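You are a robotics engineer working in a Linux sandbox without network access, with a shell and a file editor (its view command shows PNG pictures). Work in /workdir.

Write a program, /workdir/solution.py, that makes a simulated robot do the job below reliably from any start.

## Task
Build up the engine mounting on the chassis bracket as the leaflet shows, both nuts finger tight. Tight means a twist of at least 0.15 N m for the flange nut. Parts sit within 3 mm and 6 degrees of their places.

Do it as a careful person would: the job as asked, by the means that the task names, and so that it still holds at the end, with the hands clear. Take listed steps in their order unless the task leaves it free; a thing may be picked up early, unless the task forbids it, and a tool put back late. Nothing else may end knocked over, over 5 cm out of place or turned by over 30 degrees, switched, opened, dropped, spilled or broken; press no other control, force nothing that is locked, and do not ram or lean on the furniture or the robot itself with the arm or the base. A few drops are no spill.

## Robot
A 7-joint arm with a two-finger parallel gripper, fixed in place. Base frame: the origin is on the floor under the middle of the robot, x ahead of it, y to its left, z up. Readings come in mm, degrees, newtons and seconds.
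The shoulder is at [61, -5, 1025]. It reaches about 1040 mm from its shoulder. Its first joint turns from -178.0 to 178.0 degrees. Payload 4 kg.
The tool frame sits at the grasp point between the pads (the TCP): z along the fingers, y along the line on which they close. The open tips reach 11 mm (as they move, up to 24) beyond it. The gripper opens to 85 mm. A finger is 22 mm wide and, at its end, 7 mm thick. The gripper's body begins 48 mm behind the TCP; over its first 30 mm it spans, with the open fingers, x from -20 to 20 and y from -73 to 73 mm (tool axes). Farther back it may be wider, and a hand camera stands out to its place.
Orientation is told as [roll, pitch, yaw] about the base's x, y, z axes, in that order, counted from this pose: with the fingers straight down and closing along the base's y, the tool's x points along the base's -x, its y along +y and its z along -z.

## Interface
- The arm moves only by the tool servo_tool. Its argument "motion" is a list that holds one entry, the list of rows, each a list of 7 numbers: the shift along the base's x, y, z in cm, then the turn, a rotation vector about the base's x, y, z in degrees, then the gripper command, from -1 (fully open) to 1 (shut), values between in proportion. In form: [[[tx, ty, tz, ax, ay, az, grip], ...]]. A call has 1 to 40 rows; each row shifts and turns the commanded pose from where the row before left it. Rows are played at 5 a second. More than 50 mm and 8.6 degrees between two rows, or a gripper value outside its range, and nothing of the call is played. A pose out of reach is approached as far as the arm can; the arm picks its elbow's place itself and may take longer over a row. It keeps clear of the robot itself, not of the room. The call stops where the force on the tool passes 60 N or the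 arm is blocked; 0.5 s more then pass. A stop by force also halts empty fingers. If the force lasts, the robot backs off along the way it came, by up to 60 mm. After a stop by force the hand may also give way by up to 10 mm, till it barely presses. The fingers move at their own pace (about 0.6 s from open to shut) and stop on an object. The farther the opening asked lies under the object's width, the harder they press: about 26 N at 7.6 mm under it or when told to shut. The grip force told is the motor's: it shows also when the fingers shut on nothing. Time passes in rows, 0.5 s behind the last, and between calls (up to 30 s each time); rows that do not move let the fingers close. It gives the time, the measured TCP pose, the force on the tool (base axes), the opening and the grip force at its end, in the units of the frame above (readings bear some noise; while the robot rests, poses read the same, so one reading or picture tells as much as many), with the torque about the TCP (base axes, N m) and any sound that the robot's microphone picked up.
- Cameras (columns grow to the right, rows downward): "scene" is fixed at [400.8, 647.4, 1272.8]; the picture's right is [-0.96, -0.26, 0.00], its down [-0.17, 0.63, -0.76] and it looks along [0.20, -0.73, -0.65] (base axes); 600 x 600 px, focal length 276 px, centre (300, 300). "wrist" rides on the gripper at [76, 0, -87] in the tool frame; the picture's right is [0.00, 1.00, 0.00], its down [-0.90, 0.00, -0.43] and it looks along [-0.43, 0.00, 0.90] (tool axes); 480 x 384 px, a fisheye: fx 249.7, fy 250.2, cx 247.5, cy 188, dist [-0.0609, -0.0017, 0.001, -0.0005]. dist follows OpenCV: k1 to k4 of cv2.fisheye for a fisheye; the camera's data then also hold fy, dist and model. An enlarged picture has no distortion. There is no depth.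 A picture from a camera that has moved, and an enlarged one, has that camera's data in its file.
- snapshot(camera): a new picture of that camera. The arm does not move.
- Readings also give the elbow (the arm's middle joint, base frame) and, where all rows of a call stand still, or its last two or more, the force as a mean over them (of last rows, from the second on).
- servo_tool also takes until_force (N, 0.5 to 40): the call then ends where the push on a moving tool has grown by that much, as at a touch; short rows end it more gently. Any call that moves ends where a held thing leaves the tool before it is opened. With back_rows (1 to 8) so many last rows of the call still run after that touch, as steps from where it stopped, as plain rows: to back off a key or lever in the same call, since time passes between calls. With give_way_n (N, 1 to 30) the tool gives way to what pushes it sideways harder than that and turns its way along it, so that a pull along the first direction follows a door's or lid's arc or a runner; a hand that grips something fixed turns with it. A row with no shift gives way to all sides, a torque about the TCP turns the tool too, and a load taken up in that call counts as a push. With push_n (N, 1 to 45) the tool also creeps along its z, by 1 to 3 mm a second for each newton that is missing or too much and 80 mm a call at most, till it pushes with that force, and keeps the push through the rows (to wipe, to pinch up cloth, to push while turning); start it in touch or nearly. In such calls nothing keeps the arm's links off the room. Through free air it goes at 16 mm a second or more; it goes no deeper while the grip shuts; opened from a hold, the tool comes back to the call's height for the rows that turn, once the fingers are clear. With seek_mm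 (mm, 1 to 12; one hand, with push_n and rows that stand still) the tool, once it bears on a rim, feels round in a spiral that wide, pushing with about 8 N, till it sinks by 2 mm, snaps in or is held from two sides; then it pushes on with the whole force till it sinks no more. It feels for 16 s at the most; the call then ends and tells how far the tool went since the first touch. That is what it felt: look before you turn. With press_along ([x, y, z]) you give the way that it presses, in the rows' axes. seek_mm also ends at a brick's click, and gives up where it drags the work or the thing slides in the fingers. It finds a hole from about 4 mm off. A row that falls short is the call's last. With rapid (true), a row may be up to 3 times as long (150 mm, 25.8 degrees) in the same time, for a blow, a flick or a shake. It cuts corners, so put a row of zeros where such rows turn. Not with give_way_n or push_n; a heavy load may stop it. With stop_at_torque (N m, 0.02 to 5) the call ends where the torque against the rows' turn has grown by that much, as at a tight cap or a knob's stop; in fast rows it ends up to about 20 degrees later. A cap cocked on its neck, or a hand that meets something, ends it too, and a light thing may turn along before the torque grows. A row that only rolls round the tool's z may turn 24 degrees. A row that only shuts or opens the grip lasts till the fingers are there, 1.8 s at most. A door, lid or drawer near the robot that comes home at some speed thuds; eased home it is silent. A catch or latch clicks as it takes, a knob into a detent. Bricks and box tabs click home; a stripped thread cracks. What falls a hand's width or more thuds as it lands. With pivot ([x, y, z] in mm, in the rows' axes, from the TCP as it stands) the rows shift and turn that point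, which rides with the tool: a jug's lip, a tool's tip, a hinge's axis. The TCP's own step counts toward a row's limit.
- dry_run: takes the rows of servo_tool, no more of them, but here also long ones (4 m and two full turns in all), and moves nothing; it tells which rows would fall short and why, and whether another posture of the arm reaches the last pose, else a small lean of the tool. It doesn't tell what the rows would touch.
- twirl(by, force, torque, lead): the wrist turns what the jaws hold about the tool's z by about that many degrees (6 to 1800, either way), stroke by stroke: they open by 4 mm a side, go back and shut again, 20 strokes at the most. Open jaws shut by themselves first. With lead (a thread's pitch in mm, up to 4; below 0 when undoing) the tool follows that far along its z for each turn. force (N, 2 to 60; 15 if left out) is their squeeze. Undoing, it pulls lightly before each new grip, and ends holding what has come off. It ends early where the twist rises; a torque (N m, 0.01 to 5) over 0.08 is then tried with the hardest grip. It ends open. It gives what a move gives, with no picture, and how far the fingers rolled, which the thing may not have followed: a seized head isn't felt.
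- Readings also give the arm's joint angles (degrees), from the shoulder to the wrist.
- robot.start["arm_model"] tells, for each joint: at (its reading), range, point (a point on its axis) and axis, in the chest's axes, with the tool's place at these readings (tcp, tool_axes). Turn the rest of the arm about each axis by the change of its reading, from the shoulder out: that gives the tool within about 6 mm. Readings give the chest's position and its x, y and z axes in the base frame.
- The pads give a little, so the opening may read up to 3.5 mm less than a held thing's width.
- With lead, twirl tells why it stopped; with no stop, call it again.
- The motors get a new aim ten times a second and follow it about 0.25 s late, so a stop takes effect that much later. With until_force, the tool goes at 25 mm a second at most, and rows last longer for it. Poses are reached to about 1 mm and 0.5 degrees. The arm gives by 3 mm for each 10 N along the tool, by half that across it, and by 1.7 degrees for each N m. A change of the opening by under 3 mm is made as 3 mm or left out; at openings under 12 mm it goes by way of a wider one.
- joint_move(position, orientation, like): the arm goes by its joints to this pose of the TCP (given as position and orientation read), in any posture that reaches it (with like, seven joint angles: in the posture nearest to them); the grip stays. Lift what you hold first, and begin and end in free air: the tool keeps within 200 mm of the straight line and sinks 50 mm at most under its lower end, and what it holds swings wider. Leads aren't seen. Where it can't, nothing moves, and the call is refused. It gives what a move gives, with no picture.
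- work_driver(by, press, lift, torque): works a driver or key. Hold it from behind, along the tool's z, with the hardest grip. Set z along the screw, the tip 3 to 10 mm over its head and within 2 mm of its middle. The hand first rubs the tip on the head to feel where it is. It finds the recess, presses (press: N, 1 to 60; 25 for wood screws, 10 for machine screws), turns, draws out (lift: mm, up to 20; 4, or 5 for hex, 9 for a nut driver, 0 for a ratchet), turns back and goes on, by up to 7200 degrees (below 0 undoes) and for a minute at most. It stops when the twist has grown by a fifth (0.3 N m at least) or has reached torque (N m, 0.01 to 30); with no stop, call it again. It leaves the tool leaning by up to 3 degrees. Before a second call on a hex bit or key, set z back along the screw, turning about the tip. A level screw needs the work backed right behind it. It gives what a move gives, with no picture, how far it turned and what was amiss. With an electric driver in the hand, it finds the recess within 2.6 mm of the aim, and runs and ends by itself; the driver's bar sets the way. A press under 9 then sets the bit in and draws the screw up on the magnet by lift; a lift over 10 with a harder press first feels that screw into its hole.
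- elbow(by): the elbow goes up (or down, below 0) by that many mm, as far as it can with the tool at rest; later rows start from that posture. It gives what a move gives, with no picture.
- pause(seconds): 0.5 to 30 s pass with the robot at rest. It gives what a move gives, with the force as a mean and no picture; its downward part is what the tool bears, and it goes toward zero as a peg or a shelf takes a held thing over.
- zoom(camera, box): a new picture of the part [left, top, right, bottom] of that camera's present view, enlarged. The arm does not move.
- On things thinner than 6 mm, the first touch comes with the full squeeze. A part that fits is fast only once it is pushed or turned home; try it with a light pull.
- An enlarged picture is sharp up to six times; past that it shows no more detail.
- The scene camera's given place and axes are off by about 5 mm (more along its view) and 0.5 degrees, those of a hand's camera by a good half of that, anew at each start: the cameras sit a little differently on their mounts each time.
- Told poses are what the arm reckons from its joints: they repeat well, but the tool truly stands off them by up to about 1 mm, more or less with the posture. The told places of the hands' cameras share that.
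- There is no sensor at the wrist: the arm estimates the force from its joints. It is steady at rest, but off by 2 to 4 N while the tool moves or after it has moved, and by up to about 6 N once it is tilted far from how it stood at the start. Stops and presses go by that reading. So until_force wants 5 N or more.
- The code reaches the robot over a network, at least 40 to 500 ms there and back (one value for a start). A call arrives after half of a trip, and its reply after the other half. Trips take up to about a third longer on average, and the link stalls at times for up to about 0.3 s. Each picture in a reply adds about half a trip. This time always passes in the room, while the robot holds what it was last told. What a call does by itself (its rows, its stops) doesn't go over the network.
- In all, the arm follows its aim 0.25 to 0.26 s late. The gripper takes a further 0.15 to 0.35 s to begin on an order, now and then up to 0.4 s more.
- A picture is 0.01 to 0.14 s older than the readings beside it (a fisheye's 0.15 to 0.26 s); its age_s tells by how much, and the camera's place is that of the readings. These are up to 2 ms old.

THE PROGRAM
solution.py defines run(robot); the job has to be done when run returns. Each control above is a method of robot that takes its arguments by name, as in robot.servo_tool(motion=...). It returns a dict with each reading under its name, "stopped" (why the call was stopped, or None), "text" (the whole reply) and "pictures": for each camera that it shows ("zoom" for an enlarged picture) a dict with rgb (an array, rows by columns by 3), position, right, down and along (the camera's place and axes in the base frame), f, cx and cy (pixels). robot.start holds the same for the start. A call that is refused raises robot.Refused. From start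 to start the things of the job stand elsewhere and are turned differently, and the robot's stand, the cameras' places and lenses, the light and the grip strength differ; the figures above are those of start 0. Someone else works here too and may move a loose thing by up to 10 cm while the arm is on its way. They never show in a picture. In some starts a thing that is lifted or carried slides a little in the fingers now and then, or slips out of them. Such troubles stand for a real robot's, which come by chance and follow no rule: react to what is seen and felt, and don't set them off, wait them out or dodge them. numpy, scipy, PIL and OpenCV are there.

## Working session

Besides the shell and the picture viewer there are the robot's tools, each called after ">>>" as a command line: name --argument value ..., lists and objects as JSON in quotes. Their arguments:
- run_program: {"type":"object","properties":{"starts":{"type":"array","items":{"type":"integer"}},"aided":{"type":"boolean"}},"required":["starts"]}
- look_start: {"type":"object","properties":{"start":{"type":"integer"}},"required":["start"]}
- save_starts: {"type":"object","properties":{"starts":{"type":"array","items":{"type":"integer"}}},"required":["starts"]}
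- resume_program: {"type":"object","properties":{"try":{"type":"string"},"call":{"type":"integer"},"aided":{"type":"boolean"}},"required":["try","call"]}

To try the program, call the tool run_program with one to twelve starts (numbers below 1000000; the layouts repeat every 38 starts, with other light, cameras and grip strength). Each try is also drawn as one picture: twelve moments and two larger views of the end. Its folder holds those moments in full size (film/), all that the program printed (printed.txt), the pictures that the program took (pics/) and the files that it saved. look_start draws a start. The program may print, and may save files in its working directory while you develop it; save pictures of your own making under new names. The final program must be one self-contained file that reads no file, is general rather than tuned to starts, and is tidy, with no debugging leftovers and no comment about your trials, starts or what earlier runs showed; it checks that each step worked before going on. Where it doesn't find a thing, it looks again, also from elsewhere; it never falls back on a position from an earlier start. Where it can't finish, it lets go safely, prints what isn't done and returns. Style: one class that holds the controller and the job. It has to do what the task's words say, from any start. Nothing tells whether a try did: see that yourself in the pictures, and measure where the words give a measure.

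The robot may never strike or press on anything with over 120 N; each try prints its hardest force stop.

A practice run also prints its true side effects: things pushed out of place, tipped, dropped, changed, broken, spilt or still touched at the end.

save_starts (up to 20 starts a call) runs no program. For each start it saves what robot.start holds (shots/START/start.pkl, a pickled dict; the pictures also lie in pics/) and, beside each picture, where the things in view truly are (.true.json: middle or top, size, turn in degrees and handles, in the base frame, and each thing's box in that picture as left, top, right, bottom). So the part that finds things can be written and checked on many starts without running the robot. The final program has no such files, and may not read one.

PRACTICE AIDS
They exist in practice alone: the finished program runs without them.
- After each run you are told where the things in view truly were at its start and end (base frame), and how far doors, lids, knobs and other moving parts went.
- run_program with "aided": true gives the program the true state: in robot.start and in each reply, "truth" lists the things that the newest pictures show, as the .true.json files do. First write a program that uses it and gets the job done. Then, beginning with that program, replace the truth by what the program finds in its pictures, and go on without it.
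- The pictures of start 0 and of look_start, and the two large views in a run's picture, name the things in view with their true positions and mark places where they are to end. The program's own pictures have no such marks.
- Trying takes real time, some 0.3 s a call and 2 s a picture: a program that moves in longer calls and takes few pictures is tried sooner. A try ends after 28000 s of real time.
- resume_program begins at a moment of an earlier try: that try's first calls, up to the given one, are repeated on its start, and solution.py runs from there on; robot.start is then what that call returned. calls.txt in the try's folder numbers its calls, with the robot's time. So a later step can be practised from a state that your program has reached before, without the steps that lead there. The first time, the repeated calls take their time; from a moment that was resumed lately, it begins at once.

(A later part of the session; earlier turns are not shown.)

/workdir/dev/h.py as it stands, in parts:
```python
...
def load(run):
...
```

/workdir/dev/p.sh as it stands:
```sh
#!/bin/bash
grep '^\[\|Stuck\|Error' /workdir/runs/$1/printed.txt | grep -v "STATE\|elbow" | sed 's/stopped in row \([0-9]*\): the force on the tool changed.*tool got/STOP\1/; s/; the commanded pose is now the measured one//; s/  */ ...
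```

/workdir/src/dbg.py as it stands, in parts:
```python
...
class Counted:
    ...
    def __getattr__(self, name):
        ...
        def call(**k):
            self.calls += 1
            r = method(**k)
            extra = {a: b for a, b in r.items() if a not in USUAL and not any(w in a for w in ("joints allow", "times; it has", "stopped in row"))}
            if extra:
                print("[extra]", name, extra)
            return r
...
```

```bash
cd /workdir && sed -i 's/"times; it has", "stopped in row"/"times; it has", "stopped in row", "stops so far"/' src/dbg.py; grep -v "{'stops so far': 3}$" runs/036_start80/printed.txt | grep '^\[' | grep -v "STATE\|extra" | sed 's/; the commanded pose is now the measured one//; s/  */ /g' | head -32 | cut -c1-230; head -12 runs/036_start80/calls.txt | cut -c1-400; grep -l "robot's body" runs/*/printed.txt; python - <<'E'
import pickle,glob,numpy as np
np.set_printoptions(suppress=True,precision=0,linewidth=200)
for s in list(range(20))+[88]:
    st=pickle.load(open(f'/workdir/shots/{s}/start.pkl','rb')); print(s,np.array(st['position']),np.array(st['orientation']),np.array(st['joint angles']),np.array(st['elbow']),np.array(st['chest position']))
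E
```

```text
[1] short [ -80.8 452.7 1062.51] [ -81.3 452.7 1028.8] stopped in row 2: the arm was blocked (arm near the robot's body) [93.5, 25.1, -21.4, 79.3, 9.1, 77.0, 65.0] [-0.9, 1.2, -1.5]
[2] short [ -81.3 452.7 1062.51] [ -80.9 452.7 1027.7] stopped in row 1: the arm was blocked (arm near the robot's body) [93.4, 25.2, -21.5, 79.4, 9.2, 77.0, 64.9] [-1.1, 0.9, -0.4]
[3] short [ -80.9 452.7 1062.51] [ -81.2 452.7 1033.1] stopped in row 2: the arm was blocked (arm near the robot's body) [93.2, 25.0, -21.9, 78.8, 9.3, 77.7, 64.8] [1.0, 0.8, -1.5]
[16] short [-253.62 295.8 1062.51] [ -78.3 332. 1060.3] None [174.8, -11.1, 53.4, 112.4, 12.8, 57.3, -11.4] [-0.7, 1.0, -2.8]
[17] short [-253.62 295.8 1062.51] [ -78. 332.3 1060.3] None [174.8, -11.2, 53.5, 112.4, 12.7, 57.3, -11.3] [-0.6, 0.9, -2.7]
[18] short [-253.62 295.8 1062.51] [ -78.1 332.3 1060.3] None [174.8, -11.2, 53.5, 112.4, 12.7, 57.3, -11.3] [-0.5, 0.9, -2.6]
[20] short [-217.57 330.45 1062.51] [ -78. 332.3 1060.3] None [174.8, -11.2, 53.5, 112.4, 12.7, 57.3, -11.3] [-0.6, 0.9, -2.9]
[21] short [-217.57 330.45 1062.51] [ -78. 332.3 1060.3] None [174.8, -11.2, 53.5, 112.4, 12.7, 57.3, -11.3] [-0.5, 0.9, -2.7]
[22] short [-217.57 330.45 1062.51] [ -78. 332.3 1060.3] None [174.7, -11.2, 53.5, 112.4, 12.7, 57.3, -11.3] [-0.5, 0.9, -2.7]
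[30] bracket 728.2 0.79 0.0 [245.56 485.52]
[42] short [ 218.87 386.94 1002.21] [ 218.1 386.2 1021.4] None [109.9, 14.2, 53.0, 100.7, -13.8, 63.3, 12.4] [0.6, 0.5, -1.8]
[46] short [ 258.84 368.54 1002.21] [ 227.6 383.1 1001.9] None [102.0, 14.2, 44.7, 103.0, -12.6, 59.5, 11.9] [0.9, 1.9, -2.5]
[47] short [ 258.84 368.54 1002.21] [ 227.7 383.2 1001.9] None [102.0, 14.2, 44.7, 103.0, -12.6, 59.4, 11.8] [0.9, 1.9, -2.5]
[48] short [ 258.84 368.54 1002.21] [ 227.7 383.2 1001.9] None [102.0, 14.2, 44.7, 103.0, -12.6, 59.4, 11.8] [0.9, 2.0, -2.4]
[50] short [ 377.48 401.36 1002.21] [ 227.7 383.3 1001.9] None [102.0, 14.2, 44.7, 103.0, -12.6, 59.4, 11.8] [0.9, 1.9, -2.4]
[51] short [ 377.48 401.36 1002.21] [ 227.7 383.2 1001.9] None [102.0, 14.2, 44.7, 103.0, -12.6, 59.4, 11.8] [0.8, 2.0, -2.3]
[52] short [ 377.48 401.36 1002.21] [ 227.7 383.3 1001.9] None [102.0, 14.2, 44.7, 103.0, -12.6, 59.4, 11.8] [0.9, 2.0, -2.5]
[53] short [ 410.99 372.85 1002.21] [ 227.7 383.3 1001.9] None [102.0, 14.2, 44.7, 103.0, -12.6, 59.4, 11.8] [0.7, 2.0, -2.5]
[54] short [ 410.99 372.85 1002.21] [ 227.7 383.2 1001.9] None [102.0, 14.2, 44.7, 103.0, -12.6, 59.4, 11.8] [0.9, 2.1, -2.4]
[55] short [ 410.99 372.85 1002.21] [ 227.7 383.2 1001.9] None [102.0, 14.2, 44.7, 103.0, -12.6, 59.4, 11.8] [0.8, 2.0, -2.4]
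[57] short [ 329.56 497.59 1001.9 ] [ 228.7 384.2 1001.9] None [101.8, 14.1, 44.7, 103.2, -12.7, 58.9, 12.0] [-0.8, 2.9, -3.8]
[58] short [ 329.56 497.59 1001.9 ] [ 228.8 384. 1001.9] None [101.8, 14.1, 44.7, 103.2, -12.7, 58.9, 12.0] [0.0, 3.0, -2.9]
[59] short [ 329.56 497.59 1001.9 ] [ 228.8 384. 1001.9] None [101.8, 14.1, 44.7, 103.2, -12.7, 58.9, 12.0] [0.0, 3.0, -2.9]
[61] short [ 367.57 475.42 1001.9 ] [ 228.8 384. 1001.9] None [101.8, 14.1, 44.7, 103.2, -12.7, 58.9, 12.0] [0.0, 3.0, -2.9]
[62] short [ 367.57 475.42 1001.9 ] [ 228.8 384. 1001.9] None [101.8, 14.1, 44.7, 103.2, -12.7, 58.9, 12.0] [-0.1, 2.9, -2.9]
[63] short [ 367.57 475.42 1001.9 ] [ 228.8 384. 1001.9] None [101.8, 14.1, 44.7, 103.2, -12.7, 58.9, 12.0] [0.0, 2.9, -3.0]
[102] detect foot(-27,-126)0.87 rubber_up(143,-106)0.88 rubber_up(-200,86)0.87 cup_down(251,7)0.96 cup_up(181,130)0.81 cup_up(-291,50)0.81 rubber_down(212,-152)0.89 nut(278,124)0.73 sleeve(-134,148)0.76 sleeve(-162,25)0.75
[102] level 719.36 [ 1.46 1.29 4.65 -0.08 0.13 0.07] ([302.6, 484.9, 747.4], 0.73) ([186.6, 484.8, 747.4], 0.73)
[126] detect cup_up(181,131)0.96 cup_down(251,8)0.94 nut(277,124)0.77
[126] plan cup up [ 64.58 616.18 719.36] tilt 0.0 reach 616 twist 0 (0, 56, 16)
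[134] fit0 cup up 0.92 shift [-0.52 -0.01 -0. ] turn [0. 0. 0.] w 72.1
[134] fit1 cup up 0.55 shift [2.18 0.13 0.01] turn [0. 0. 0.] w 72.1
1 1.0 s servo_tool
2 1.9 s servo_tool
3 2.9 s servo_tool
4 3.1 s zoom
5 3.4 s zoom
6 3.8 s zoom
7 5.0 s servo_tool
8 9.6 s servo_tool
9 9.8 s zoom
10 10.2 s zoom
11 10.5 s zoom
12 16.4 s servo_tool
runs/036_start80/printed.txt
0 [ 518. -166. 1031.] [0. 0. 0.] [   5.   28.   42.   78.  -19.   81. -144.] [ 264.   12. 1393.] [  -0.    0. 1025.]
1 [216. 406. 998.] [ 0. -0.  0.] [ 64.  20.  -6.  92.   2.  69. 109.] [ 127.  126. 1421.] [  -0.   -0. 1025.]
2 [ 457.  186. 1018.] [0. 0. 0.] [ -2.  24. -41.  87.  16.  74. 140.] [ 229.  -15. 1410.] [   0.   -0. 1025.]
3 [ 334.  325. 1000.] [0. 0. 0.] [ 46.  19.  -6.  93.   2.  69. 129.] [ 157.   92. 1424.] [  -0.   -0. 1025.]
4 [509. 191. 984.] [ 0.  0. -0.] [ -1.  33. -39.  82.  21.  73. 140.] [ 283.   -9. 1382.] [  -0.    0. 1025.]
5 [514.  68. 982.] [ 0.  0. -0.] [-24.  33. -53.  88.  27.  73. 148.] [ 262.  -98. 1381.] [   0.   -0. 1025.]
6 [ 491. -232. 1036.] [0. 0. 0.] [  -7.   27.   34.   76.  -15.   81. -139.] [ 254.  -32. 1397.] [   0.    0. 1025.]
7 [ 544.   -0. 1012.] [ 0. -0.  0.] [-30.  35. -53.  79.  28.  80. 158.] [ 260. -125. 1374.] [  -0.   -0. 1025.]
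8 [ 441. -132. 1067.] [0. 0. 0.] [  -1.   13.   24.   88.   -5.   80. -155.] [ 158.   -7. 1434.] [   0.    0. 1025.]
9 [ 340.  361. 1021.] [ 0. -0.  0.] [ 50.  22.  -3.  84.   1.  74. 127.] [ 163.  115. 1416.] [   0.    0. 1025.]
10 [ 452.  302. 1033.] [0. 0. 0.] [ 34.  26.  -6.  74.   3.  79. 140.] [ 218.  100. 1402.] [   0.    0. 1025.]
11 [ 146. -436.  988.] [0. 0. 0.] [ -79.   21.    0.   91.    0.   68. -101.] [  84. -152. 1417.] [   0.   -0. 1025.]
12 [ 306.  295. 1014.] [0. 0. 0.] [ 45.  13.  -6.  98.   2.  69. 128.] [ 129.   61. 1435.] [   0.   -0. 1025.]
13 [ 343.  266. 1033.] [0. 0. 0.] [ 37.  12.  -7.  95.   2.  73. 135.] [ 135.   50. 1436.] [   0.   -0. 1025.]
14 [240. 450. 997.] [ 0. -0. -0.] [ 67.  26.  -2.  82.   1.  72. 111.] [ 138.  168. 1403.] [  -0.    0. 1025.]
15 [ 448.  104. 1078.] [0. 0. 0.] [-32.  27. -73.  85.  26.  87. 139.] [ 215. -106. 1401.] [   0.   -0. 1025.]
16 [ 256.  383. 1021.] [0. 0. 0.] [ 63.  18.  -0.  90.   0.  72. 117.] [ 124.  113. 1425.] [  -0.   -0. 1025.]
17 [248. 416. 976.] [ 0.  0. -0.] [ 65.  24.  -0.  90.   0.  67. 114.] [ 135.  150. 1411.] [   0.   -0. 1025.]
18 [ 380.  258. 1019.] [0. 0. 0.] [ 27.  17. -15.  93.   5.  71. 137.] [ 168.   49. 1429.] [  -0.   -0. 1025.]
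19 [ 346. -304. 1025.] [0. 0. 0.] [ -46.   16.    1.   91.   -0.   72. -133.] [ 137.  -88. 1429.] [   0.    0. 1025.]
88 [ 294.  354. 1074.] [ 0. -0.  0.] [ 55.  16.  -1.  83.   0.  81. 123.] [ 129.   90. 1430.] [  -0.   -0. 1025.]
```

View /workdir/runs/036_start80/film.png

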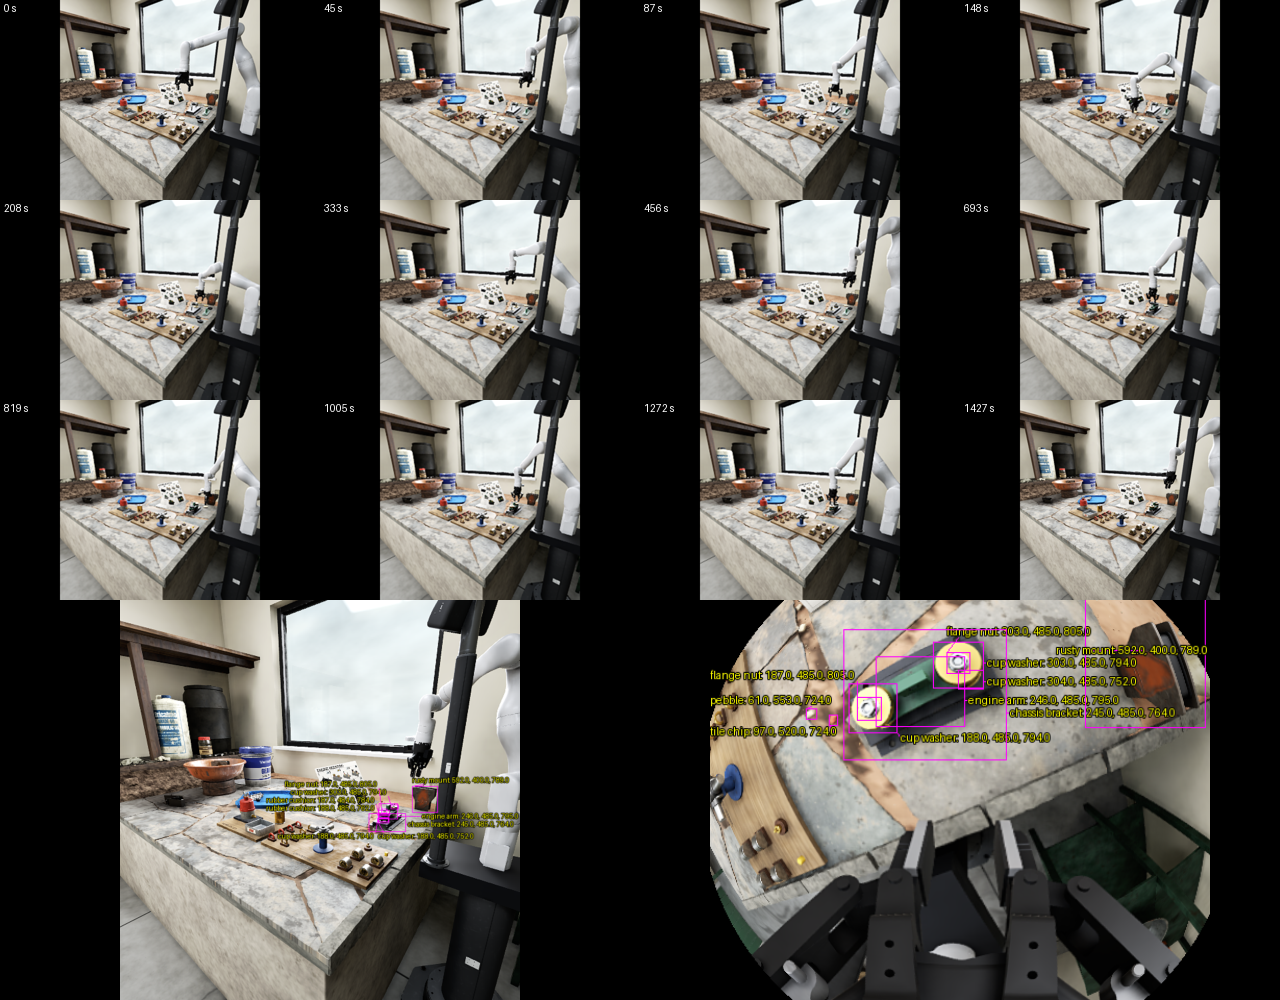

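```bash
cd /workdir && ls && wc -l src/core.py && sed -n 1,330p src/core.py
```

```text
dev
exp
pics
runs
shots
solution.py
src
start0
1312 src/core.py
"""Builds the engine mounting on the chassis bracket in the leaflet's order and runs both nuts down finger tight.

Lengths are in mm and angles in degrees. Things are found by fitting edge models of them to enlarged pictures of the
wrist camera. A height map, made from pairs of those pictures, keeps the hand clear of whatever else is on the bench.
"""
from contextlib import suppress
from dataclasses import dataclass
from functools import lru_cache
from itertools import combinations, product

import cv2
import numpy as np
from scipy.optimize import least_squares
from scipy.spatial.transform import Rotation

UP = np.array([0.0, 0.0, 1.0])
EYE = np.eye(3)

# Three windows (left, right, top, bottom, as tangents) that cover the wrist camera's view above the fingers.
TILES = [(-0.53, 0.53, -0.92, 0.14), (-1.51, -0.45, -0.92, 0.14), (0.45, 1.51, -0.92, 0.14)]

# Half sections (radius, height) of the round parts. "Up" and "down" tell where a cup's rim or a rubber's collar points.
CUP = [(7.3, 0), (26, 0), (28, 8), (26, 8), (24.7, 3), (7.3, 3), (6.5, 2.2), (6.5, 0.8)]
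RUBBER = [(10.5, 0), (22, 0), (24, 3.3), (24, 15), (22, 18), (14.6, 18), (14.6, 20.3), (13.5, 21.7), (10.5, 21.7),
          (9.5, 20.6), (9.5, 1.2)]
PROFILES = {
    "cup up": CUP,
    "cup down": [(r, 8 - z) for r, z in CUP[::-1]],
    "rubber up": RUBBER,
    "rubber down": [(r, 21.7 - z) for r, z in RUBBER[::-1]],
    "sleeve": [(7.1, 0), (8.3, 0), (9, 0.7), (9, 43.3), (8.3, 44), (7.1, 44), (6.4, 43.3), (6.4, 0.7)],
    "nut": [(6.3, 0), (12.5, 0), (12.5, 1.3), (11, 3), (9.6, 3), (9.6, 13), (9.05, 14), (6.3, 14), (5.4, 12.8),
            (5.4, 1.2)],
    "stud": [(0, 0), (6, 0), (6, 58.1), (4.4, 60.3), (0, 60.3)],
}

# The engine arm's foot: radii of its holes and ends, thickness of its plate, and a top corner of its lug.
FOOT_HOLE, FOOT_END, FOOT_PLATE, LUG = 15.6, 25.0, 8.0, np.array([19.0, 6.0, 52.0])

# The studs' spacing and thread, and heights over the bench. A loose nut rests on a stud at STUD_END.
SPAN, PITCH = 116.0, 1.75
FLANGE, DECK, SLEEVE_TOP, STUD_END, STUD_TOP = 6.0, 28.0, 75.0, 86.8, 88.3


@dataclass
class Kind:
    """How one kind of part is recognised, gripped and seated."""
    radius: float
    height: float
    width: float         # between the pads
    tips: float          # height of the fingertips over the part's base
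    seat: float          # height of its base over the bench when built in
    rings: tuple         # circles (radius, height) that show from above
    least: float         # least rank of a fit that counts as a sure find
    favour: float = 1.0  # factor on the score that sets it ahead of kinds that look like it


# In the leaflet's order.
KINDS = {
    "cup up": Kind(28, 8, 56, 2.2, 28, ((27, 8), (7, 3)), 0.75, 1.08),
    "sleeve": Kind(9, 44, 18, 24, 31, ((9, 44), (6.5, 44)), 0.5),
    "rubber up": Kind(24, 22, 48, 8, 31, ((14, 21), (10, 21)), 0.72, 1.27),
    "foot": Kind(25, 52, 12, 28, 49, ((15.6, 8),), 0.72, 1.3),
    "rubber down": Kind(24, 22, 48, 9, 53, ((23, 21), (10, 21)), 0.65),
    "cup down": Kind(28, 8, 55, 1.8, 70, ((26, 8), (7, 8)), 0.75),
    "nut": Kind(12.5, 14, 21, 7, 78, ((6, 14), (9.3, 14)), 0.5),
}


@dataclass(eq=False)
class Part:
    """A part's pose: the middle of its base, its axes as columns, and how well that pose fitted the pictures."""
    kind: str
    place: np.ndarray
    axes: np.ndarray
    score: float = 0.0

    @property
    def centre(self):
        return self.place + KINDS[self.kind].height / 2 * self.axes[:, 2]

    @property
    def tilt(self):
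        return float(np.degrees(np.arccos(np.clip(self.axes[2, 2], -1, 1))))

    @property
    def rank(self):
        return self.score * KINDS[self.kind].favour

    def covers(self, point):
        """Whether the point lies within the upright part, as seen from above."""
        along = np.clip((point - self.place) @ self.axes[:, 0], -SPAN / 2, SPAN / 2) * (self.kind == "foot")
        return apart(self.place + along * self.axes[:, 0], point) < KINDS[self.kind].radius

    def upended(self):
        return Part(self.kind, 2 * self.centre - self.place, self.axes @ np.diag([1.0, -1.0, -1.0]), self.score)


class Stuck(Exception):
    """The job cannot go on."""


class Dropped(Exception):
    """The held part has left the fingers."""


def spin(axis, degrees):
    """The rotation matrix for a turn about an axis."""
    return Rotation.from_rotvec(np.asarray(axis, float) * degrees, degrees=True).as_matrix()


def wrap(degrees):
    return (degrees + 180.0) % 360.0 - 180.0


def flat(degrees):
    """The level unit vector with this bearing."""
    return np.array([np.cos(np.radians(degrees)), np.sin(np.radians(degrees)), 0.0])


def bearing(v):
    return float(np.degrees(np.arctan2(v[1], v[0])))


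def apart(a, b):
    """The distance of two points as seen from above."""
    return float(np.hypot(a[0] - b[0], a[1] - b[1]))


def fingertip(width):
    """How far the fingertips reach beyond the TCP at this opening."""
    return np.sqrt(57.15 ** 2 - (width / 2 - 5.34) ** 2) - 32.42


class Fitter:
    """Controls the arm and does the job."""

    def __init__(self, robot):
        self.robot = robot
        self.reading = robot.start
        self.aim, self.aim_axes, self.opening = self.position, self.axes, 85.0

        model = robot.start["arm_model"]
        shoulder, elbow, wrist = (np.array(model["point"][i], float) for i in (1, 3, 5))
        self.shoulder = shoulder + robot.start["chest position"]
        self.arm_length = np.linalg.norm(elbow - shoulder) + np.linalg.norm(wrist - elbow) - 25.0
        self.hand_length = np.linalg.norm(model["tcp"] - wrist)

        self.lens = robot.start["pictures"]["wrist"]
        self.mount = self.axes.T @ (self.lens["position"] - self.position)
        self.mount_axes = np.array([self.lens[k] for k in ("right", "down", "along")]) @ self.axes
        self.mount_error = np.zeros(6)

        self.level = 0.0                                # height of the bench
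        self.middle = self.position                     # of the bracket
        self.inward = self.sideways = None              # across and along the bracket
        self.relief = np.zeros((901, 901), np.float32)  # heights over the bench, in cells of 2 mm round the bracket
        self.parts, self.studs, self.built = [], [], []
        self.candidates = []                            # all fits of the present search
        self.views = []                                 # pictures of the bench to compare with when a part is lost
        self.hints = []                                 # where a lost part was last
        self.spots = []                                 # places on the bench that parts have left free
        self.misses, self.tried = [], []                # places where a pick failed, and grasps used so far
        self.held = None                                # the part in the fingers, in the tool frame
        self.gauge = 0.0                                # its width between the pads
        self.origin = None                              # the pose in which it can be set down

    # ---- arm

    @property
    def position(self):
        return np.array(self.reading["position"], float)

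    @property
    def axes(self):
        turn = Rotation.from_euler("xyz", self.reading["orientation"], degrees=True)
        return turn.as_matrix() @ np.diag([-1.0, 1.0, -1.0])

    @property
    def width(self):
        return self.reading["gripper_width"]

    @property
    def flipped(self):
        return abs(self.reading["joint angles"][4]) > 90

    @staticmethod
    def hand_axes(heading, lean=0.0):
        """Tool axes with the camera facing the heading and the fingers leaning that way."""
        return spin(UP, heading) @ spin([0, 1, 0], -lean) @ np.diag([1.0, -1.0, -1.0])

    @staticmethod
    def heading(axes):
        return bearing(axes[:, 1]) + 90.0

    def azimuth(self, point):
        return bearing(point[:2] - self.shoulder[:2])

    def reachable(self, point, axes):
        span = np.linalg.norm(point - self.hand_length * axes[..., 2] - self.shoulder, axis=-1)
        return (span > 290.0) & (span < self.arm_length)

    def ceiling(self, point, axes):
        """The greatest height that the hand reaches over this point."""
        wrist = point - self.hand_length * axes[..., 2] - self.shoulder
        spare = self.arm_length ** 2 - (wrist[..., :2] ** 2).sum(-1)
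        return point[..., 2] - wrist[..., 2] + np.sqrt(np.maximum(spare, 0))

    def path(self, point, axes, pace, unwind=False):
        """Poses from the present aim to a new one. With unwind, the last joint turns the way that it has room for."""
        swing = 0.0
        if unwind:
            joint, flip = self.reading["joint angles"][6], 180 * self.flipped
            twist = joint + wrap(self.heading(self.aim_axes) - self.azimuth(self.aim) + flip - joint)
            swing = (wrap(self.heading(axes) - self.azimuth(point) + flip) - twist
                     + wrap(self.azimuth(point) - self.azimuth(self.aim)))
        rest = Rotation.from_matrix(axes @ spin(UP, swing) @ self.aim_axes.T).as_rotvec(degrees=True)
        steps = max(np.linalg.norm(point - self.aim) / pace, (abs(swing) + np.linalg.norm(rest)) / 7.5)
        shares = np.linspace(0, 1, int(np.ceil(steps + 1e-6)) + 1)[1:]
        return [(self.aim + s * (point - self.aim), spin(rest, s) @ self.aim_axes @ spin(UP, -s * swing))
                for s in shares]

    def play(self, poses, rest, **options):
        """Moves through the poses and rests for some rows. Tells whether the hand arrived."""
        poses, arrived = poses + poses[-1:] * rest, True
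        while poses and arrived:
            rows = []
            for there, turned in poses[:40]:
                turn = Rotation.from_matrix(turned @ self.aim_axes.T).as_rotvec(degrees=True)
                rows.append([float(v) for v in (*(there - self.aim) / 10, *turn, 1 - self.opening / 42.5)])
                self.aim, self.aim_axes = there, turned
            poses, self.reading = poses[40:], self.robot.servo_tool(motion=[rows], **options)
            if self.reading["stopped"] or np.linalg.norm(self.position - self.aim) > 8:
                self.aim, self.aim_axes, arrived = self.position, self.axes, False
        if self.held and not self.holding:
            raise Dropped
        return arrived

    def move(self, point, axes=None, pace=30.0, rest=3, **options):
        return self.play(self.path(point, self.aim_axes if axes is None else axes, pace), rest, **options)

    def settle(self, point, axes=None):
        """Moves to a pose and takes out what the reading still shows as missing."""
        self.move(point, axes, pace=12)
        for _ in range(3):
            miss = point - self.position
            if not 0.35 < np.linalg.norm(miss[:2]) < 3:
                break
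            self.move(self.aim + 0.8 * miss)

    def raise_elbow(self):
        across = flat(self.azimuth(self.position - self.hand_length * self.axes[:, 2]) + 90)
        if abs((self.reading["elbow"] - self.shoulder) @ across) > 90:
            self.reading = self.robot.elbow(by=250)

    def unflip_wrist(self):
        """Brings the wrist back to its usual side after a strong lean has turned it over."""
        if not self.flipped:
            return
        heading = self.azimuth(self.middle)
        point = np.r_[(self.shoulder + 490 * flat(heading))[:2], self.level + 270]
        self.travel(point, self.hand_axes(heading, 35) @ spin(UP, 90))
        with suppress(self.robot.Refused):
            self.reading = self.robot.joint_move(position=self.reading["position"],
                                                 orientation=self.reading["orientation"],
                                                 like=[heading, 15, 0, 115, 0, 15, -90])
        self.aim, self.aim_axes = self.position, self.axes
        self.move(point, self.hand_axes(heading) @ spin(UP, 90))

    def jaws(self, opening):
        self.opening = float(np.clip(opening, 0, 85))
        self.move(self.aim, rest=3)

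    def route(self, point, axes, pace):
        """The cheapest way over the relief. A held part goes low and over bare bench where it can."""
        poses = [(self.aim, self.aim_axes)] + self.path(np.r_[point[:2], self.aim[2]], axes, pace, unwind=True)
        line, turns = (np.array(entries) for entries in zip(*poses))
        body, bows = self.hand_points(self.width), np.zeros(1)
        if self.held:
            body, bows = np.r_[body, self.outline(self.held)], np.linspace(-0.4, 0.4, 9)
        aside = np.sin(np.linspace(0, np.pi, len(line)))[:, None] * np.cross(UP, line[-1] - line[0])
        routes = line + bows[:, None, None] * aside
        routes[..., 2] += self.headroom(routes[:, :, None] + body @ turns.transpose(0, 2, 1))
        costs = 1 + (routes[..., 2] - self.level) / 100 + 20 * ~self.reachable(routes, turns)
        if self.held:
            costs += 5 * (self.relief_at(routes + turns @ self.held.centre, KINDS[self.held.kind].radius + 8) > 5.5)
        strides = np.linalg.norm(np.diff(routes[..., :2], axis=1), axis=2)
        return routes[np.argmin((strides * costs[:, 1:]).sum(1))], turns

    def travel(self, point, axes):
        """Rises, crosses over whatever is in between and comes down to the pose. Tells whether it arrived."""
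        pace = 14 if self.held else 40
        for _ in range(3):
            route, turns = self.route(point, axes, pace)
            route[[0, -1], 2] = np.maximum(route[[0, -1], 2], (self.aim[2], point[2]))
            if not self.held:
                route[:, 2] = np.maximum(route[:, 2], np.minimum(route[:, 2].max(), self.ceiling(route, turns)))
            steps = np.arange(len(route))
            route[:, 2] = (route[:, 2] - 25 * abs(steps - steps[:, None])).max(1)
            if route[0, 2] > self.aim[2] + 3:
                self.move(route[0], pace=pace, rest=1)
            if self.aim[2] < route[0, 2] - 10:
                continue
            across = list(zip(route, turns))[1:]
            if route[-1, 2] < point[2] + 1:
                if self.play(across, 3):
                    return True
            elif self.play(across, 1) and self.move(point, pace=min(pace, 25)):
                return True
        return False

    # ---- camera

    def zoom(self, window):
        """An enlarged wrist picture of a window, with its camera and the pose of the hand."""
        x0, x1, y0, y1 = window
        run = np.linspace(0, 1, 9)
        xs, ys = x0 + (x1 - x0) * run, y0 + (y1 - y0) * run
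        lens = self.lens
        matrix = np.array([[lens["f"], 0, lens["cx"]], [0, lens.get("fy", lens["f"]), lens["cy"]], [0, 0, 1]])

        def pixels(x, y):
            points = np.stack(np.broadcast_arrays(x, y), -1)[None].astype(float)
            return cv2.fisheye.distortPoints(points, matrix, np.array(lens["dist"], float))[0]

        height, width = lens["rgb"].shape[:2]
        box = [pixels(x0, ys)[:, 0].max(), pixels(xs, y0)[:, 1].max(),
               pixels(x1, ys)[:, 0].min(), pixels(xs, y1)[:, 1].min()]
        box = np.clip(np.round(box), 0, [width, height] * 2).astype(int).tolist()
        shot = self.robot.zoom(camera="wrist", box=box)["pictures"]["zoom"]
```

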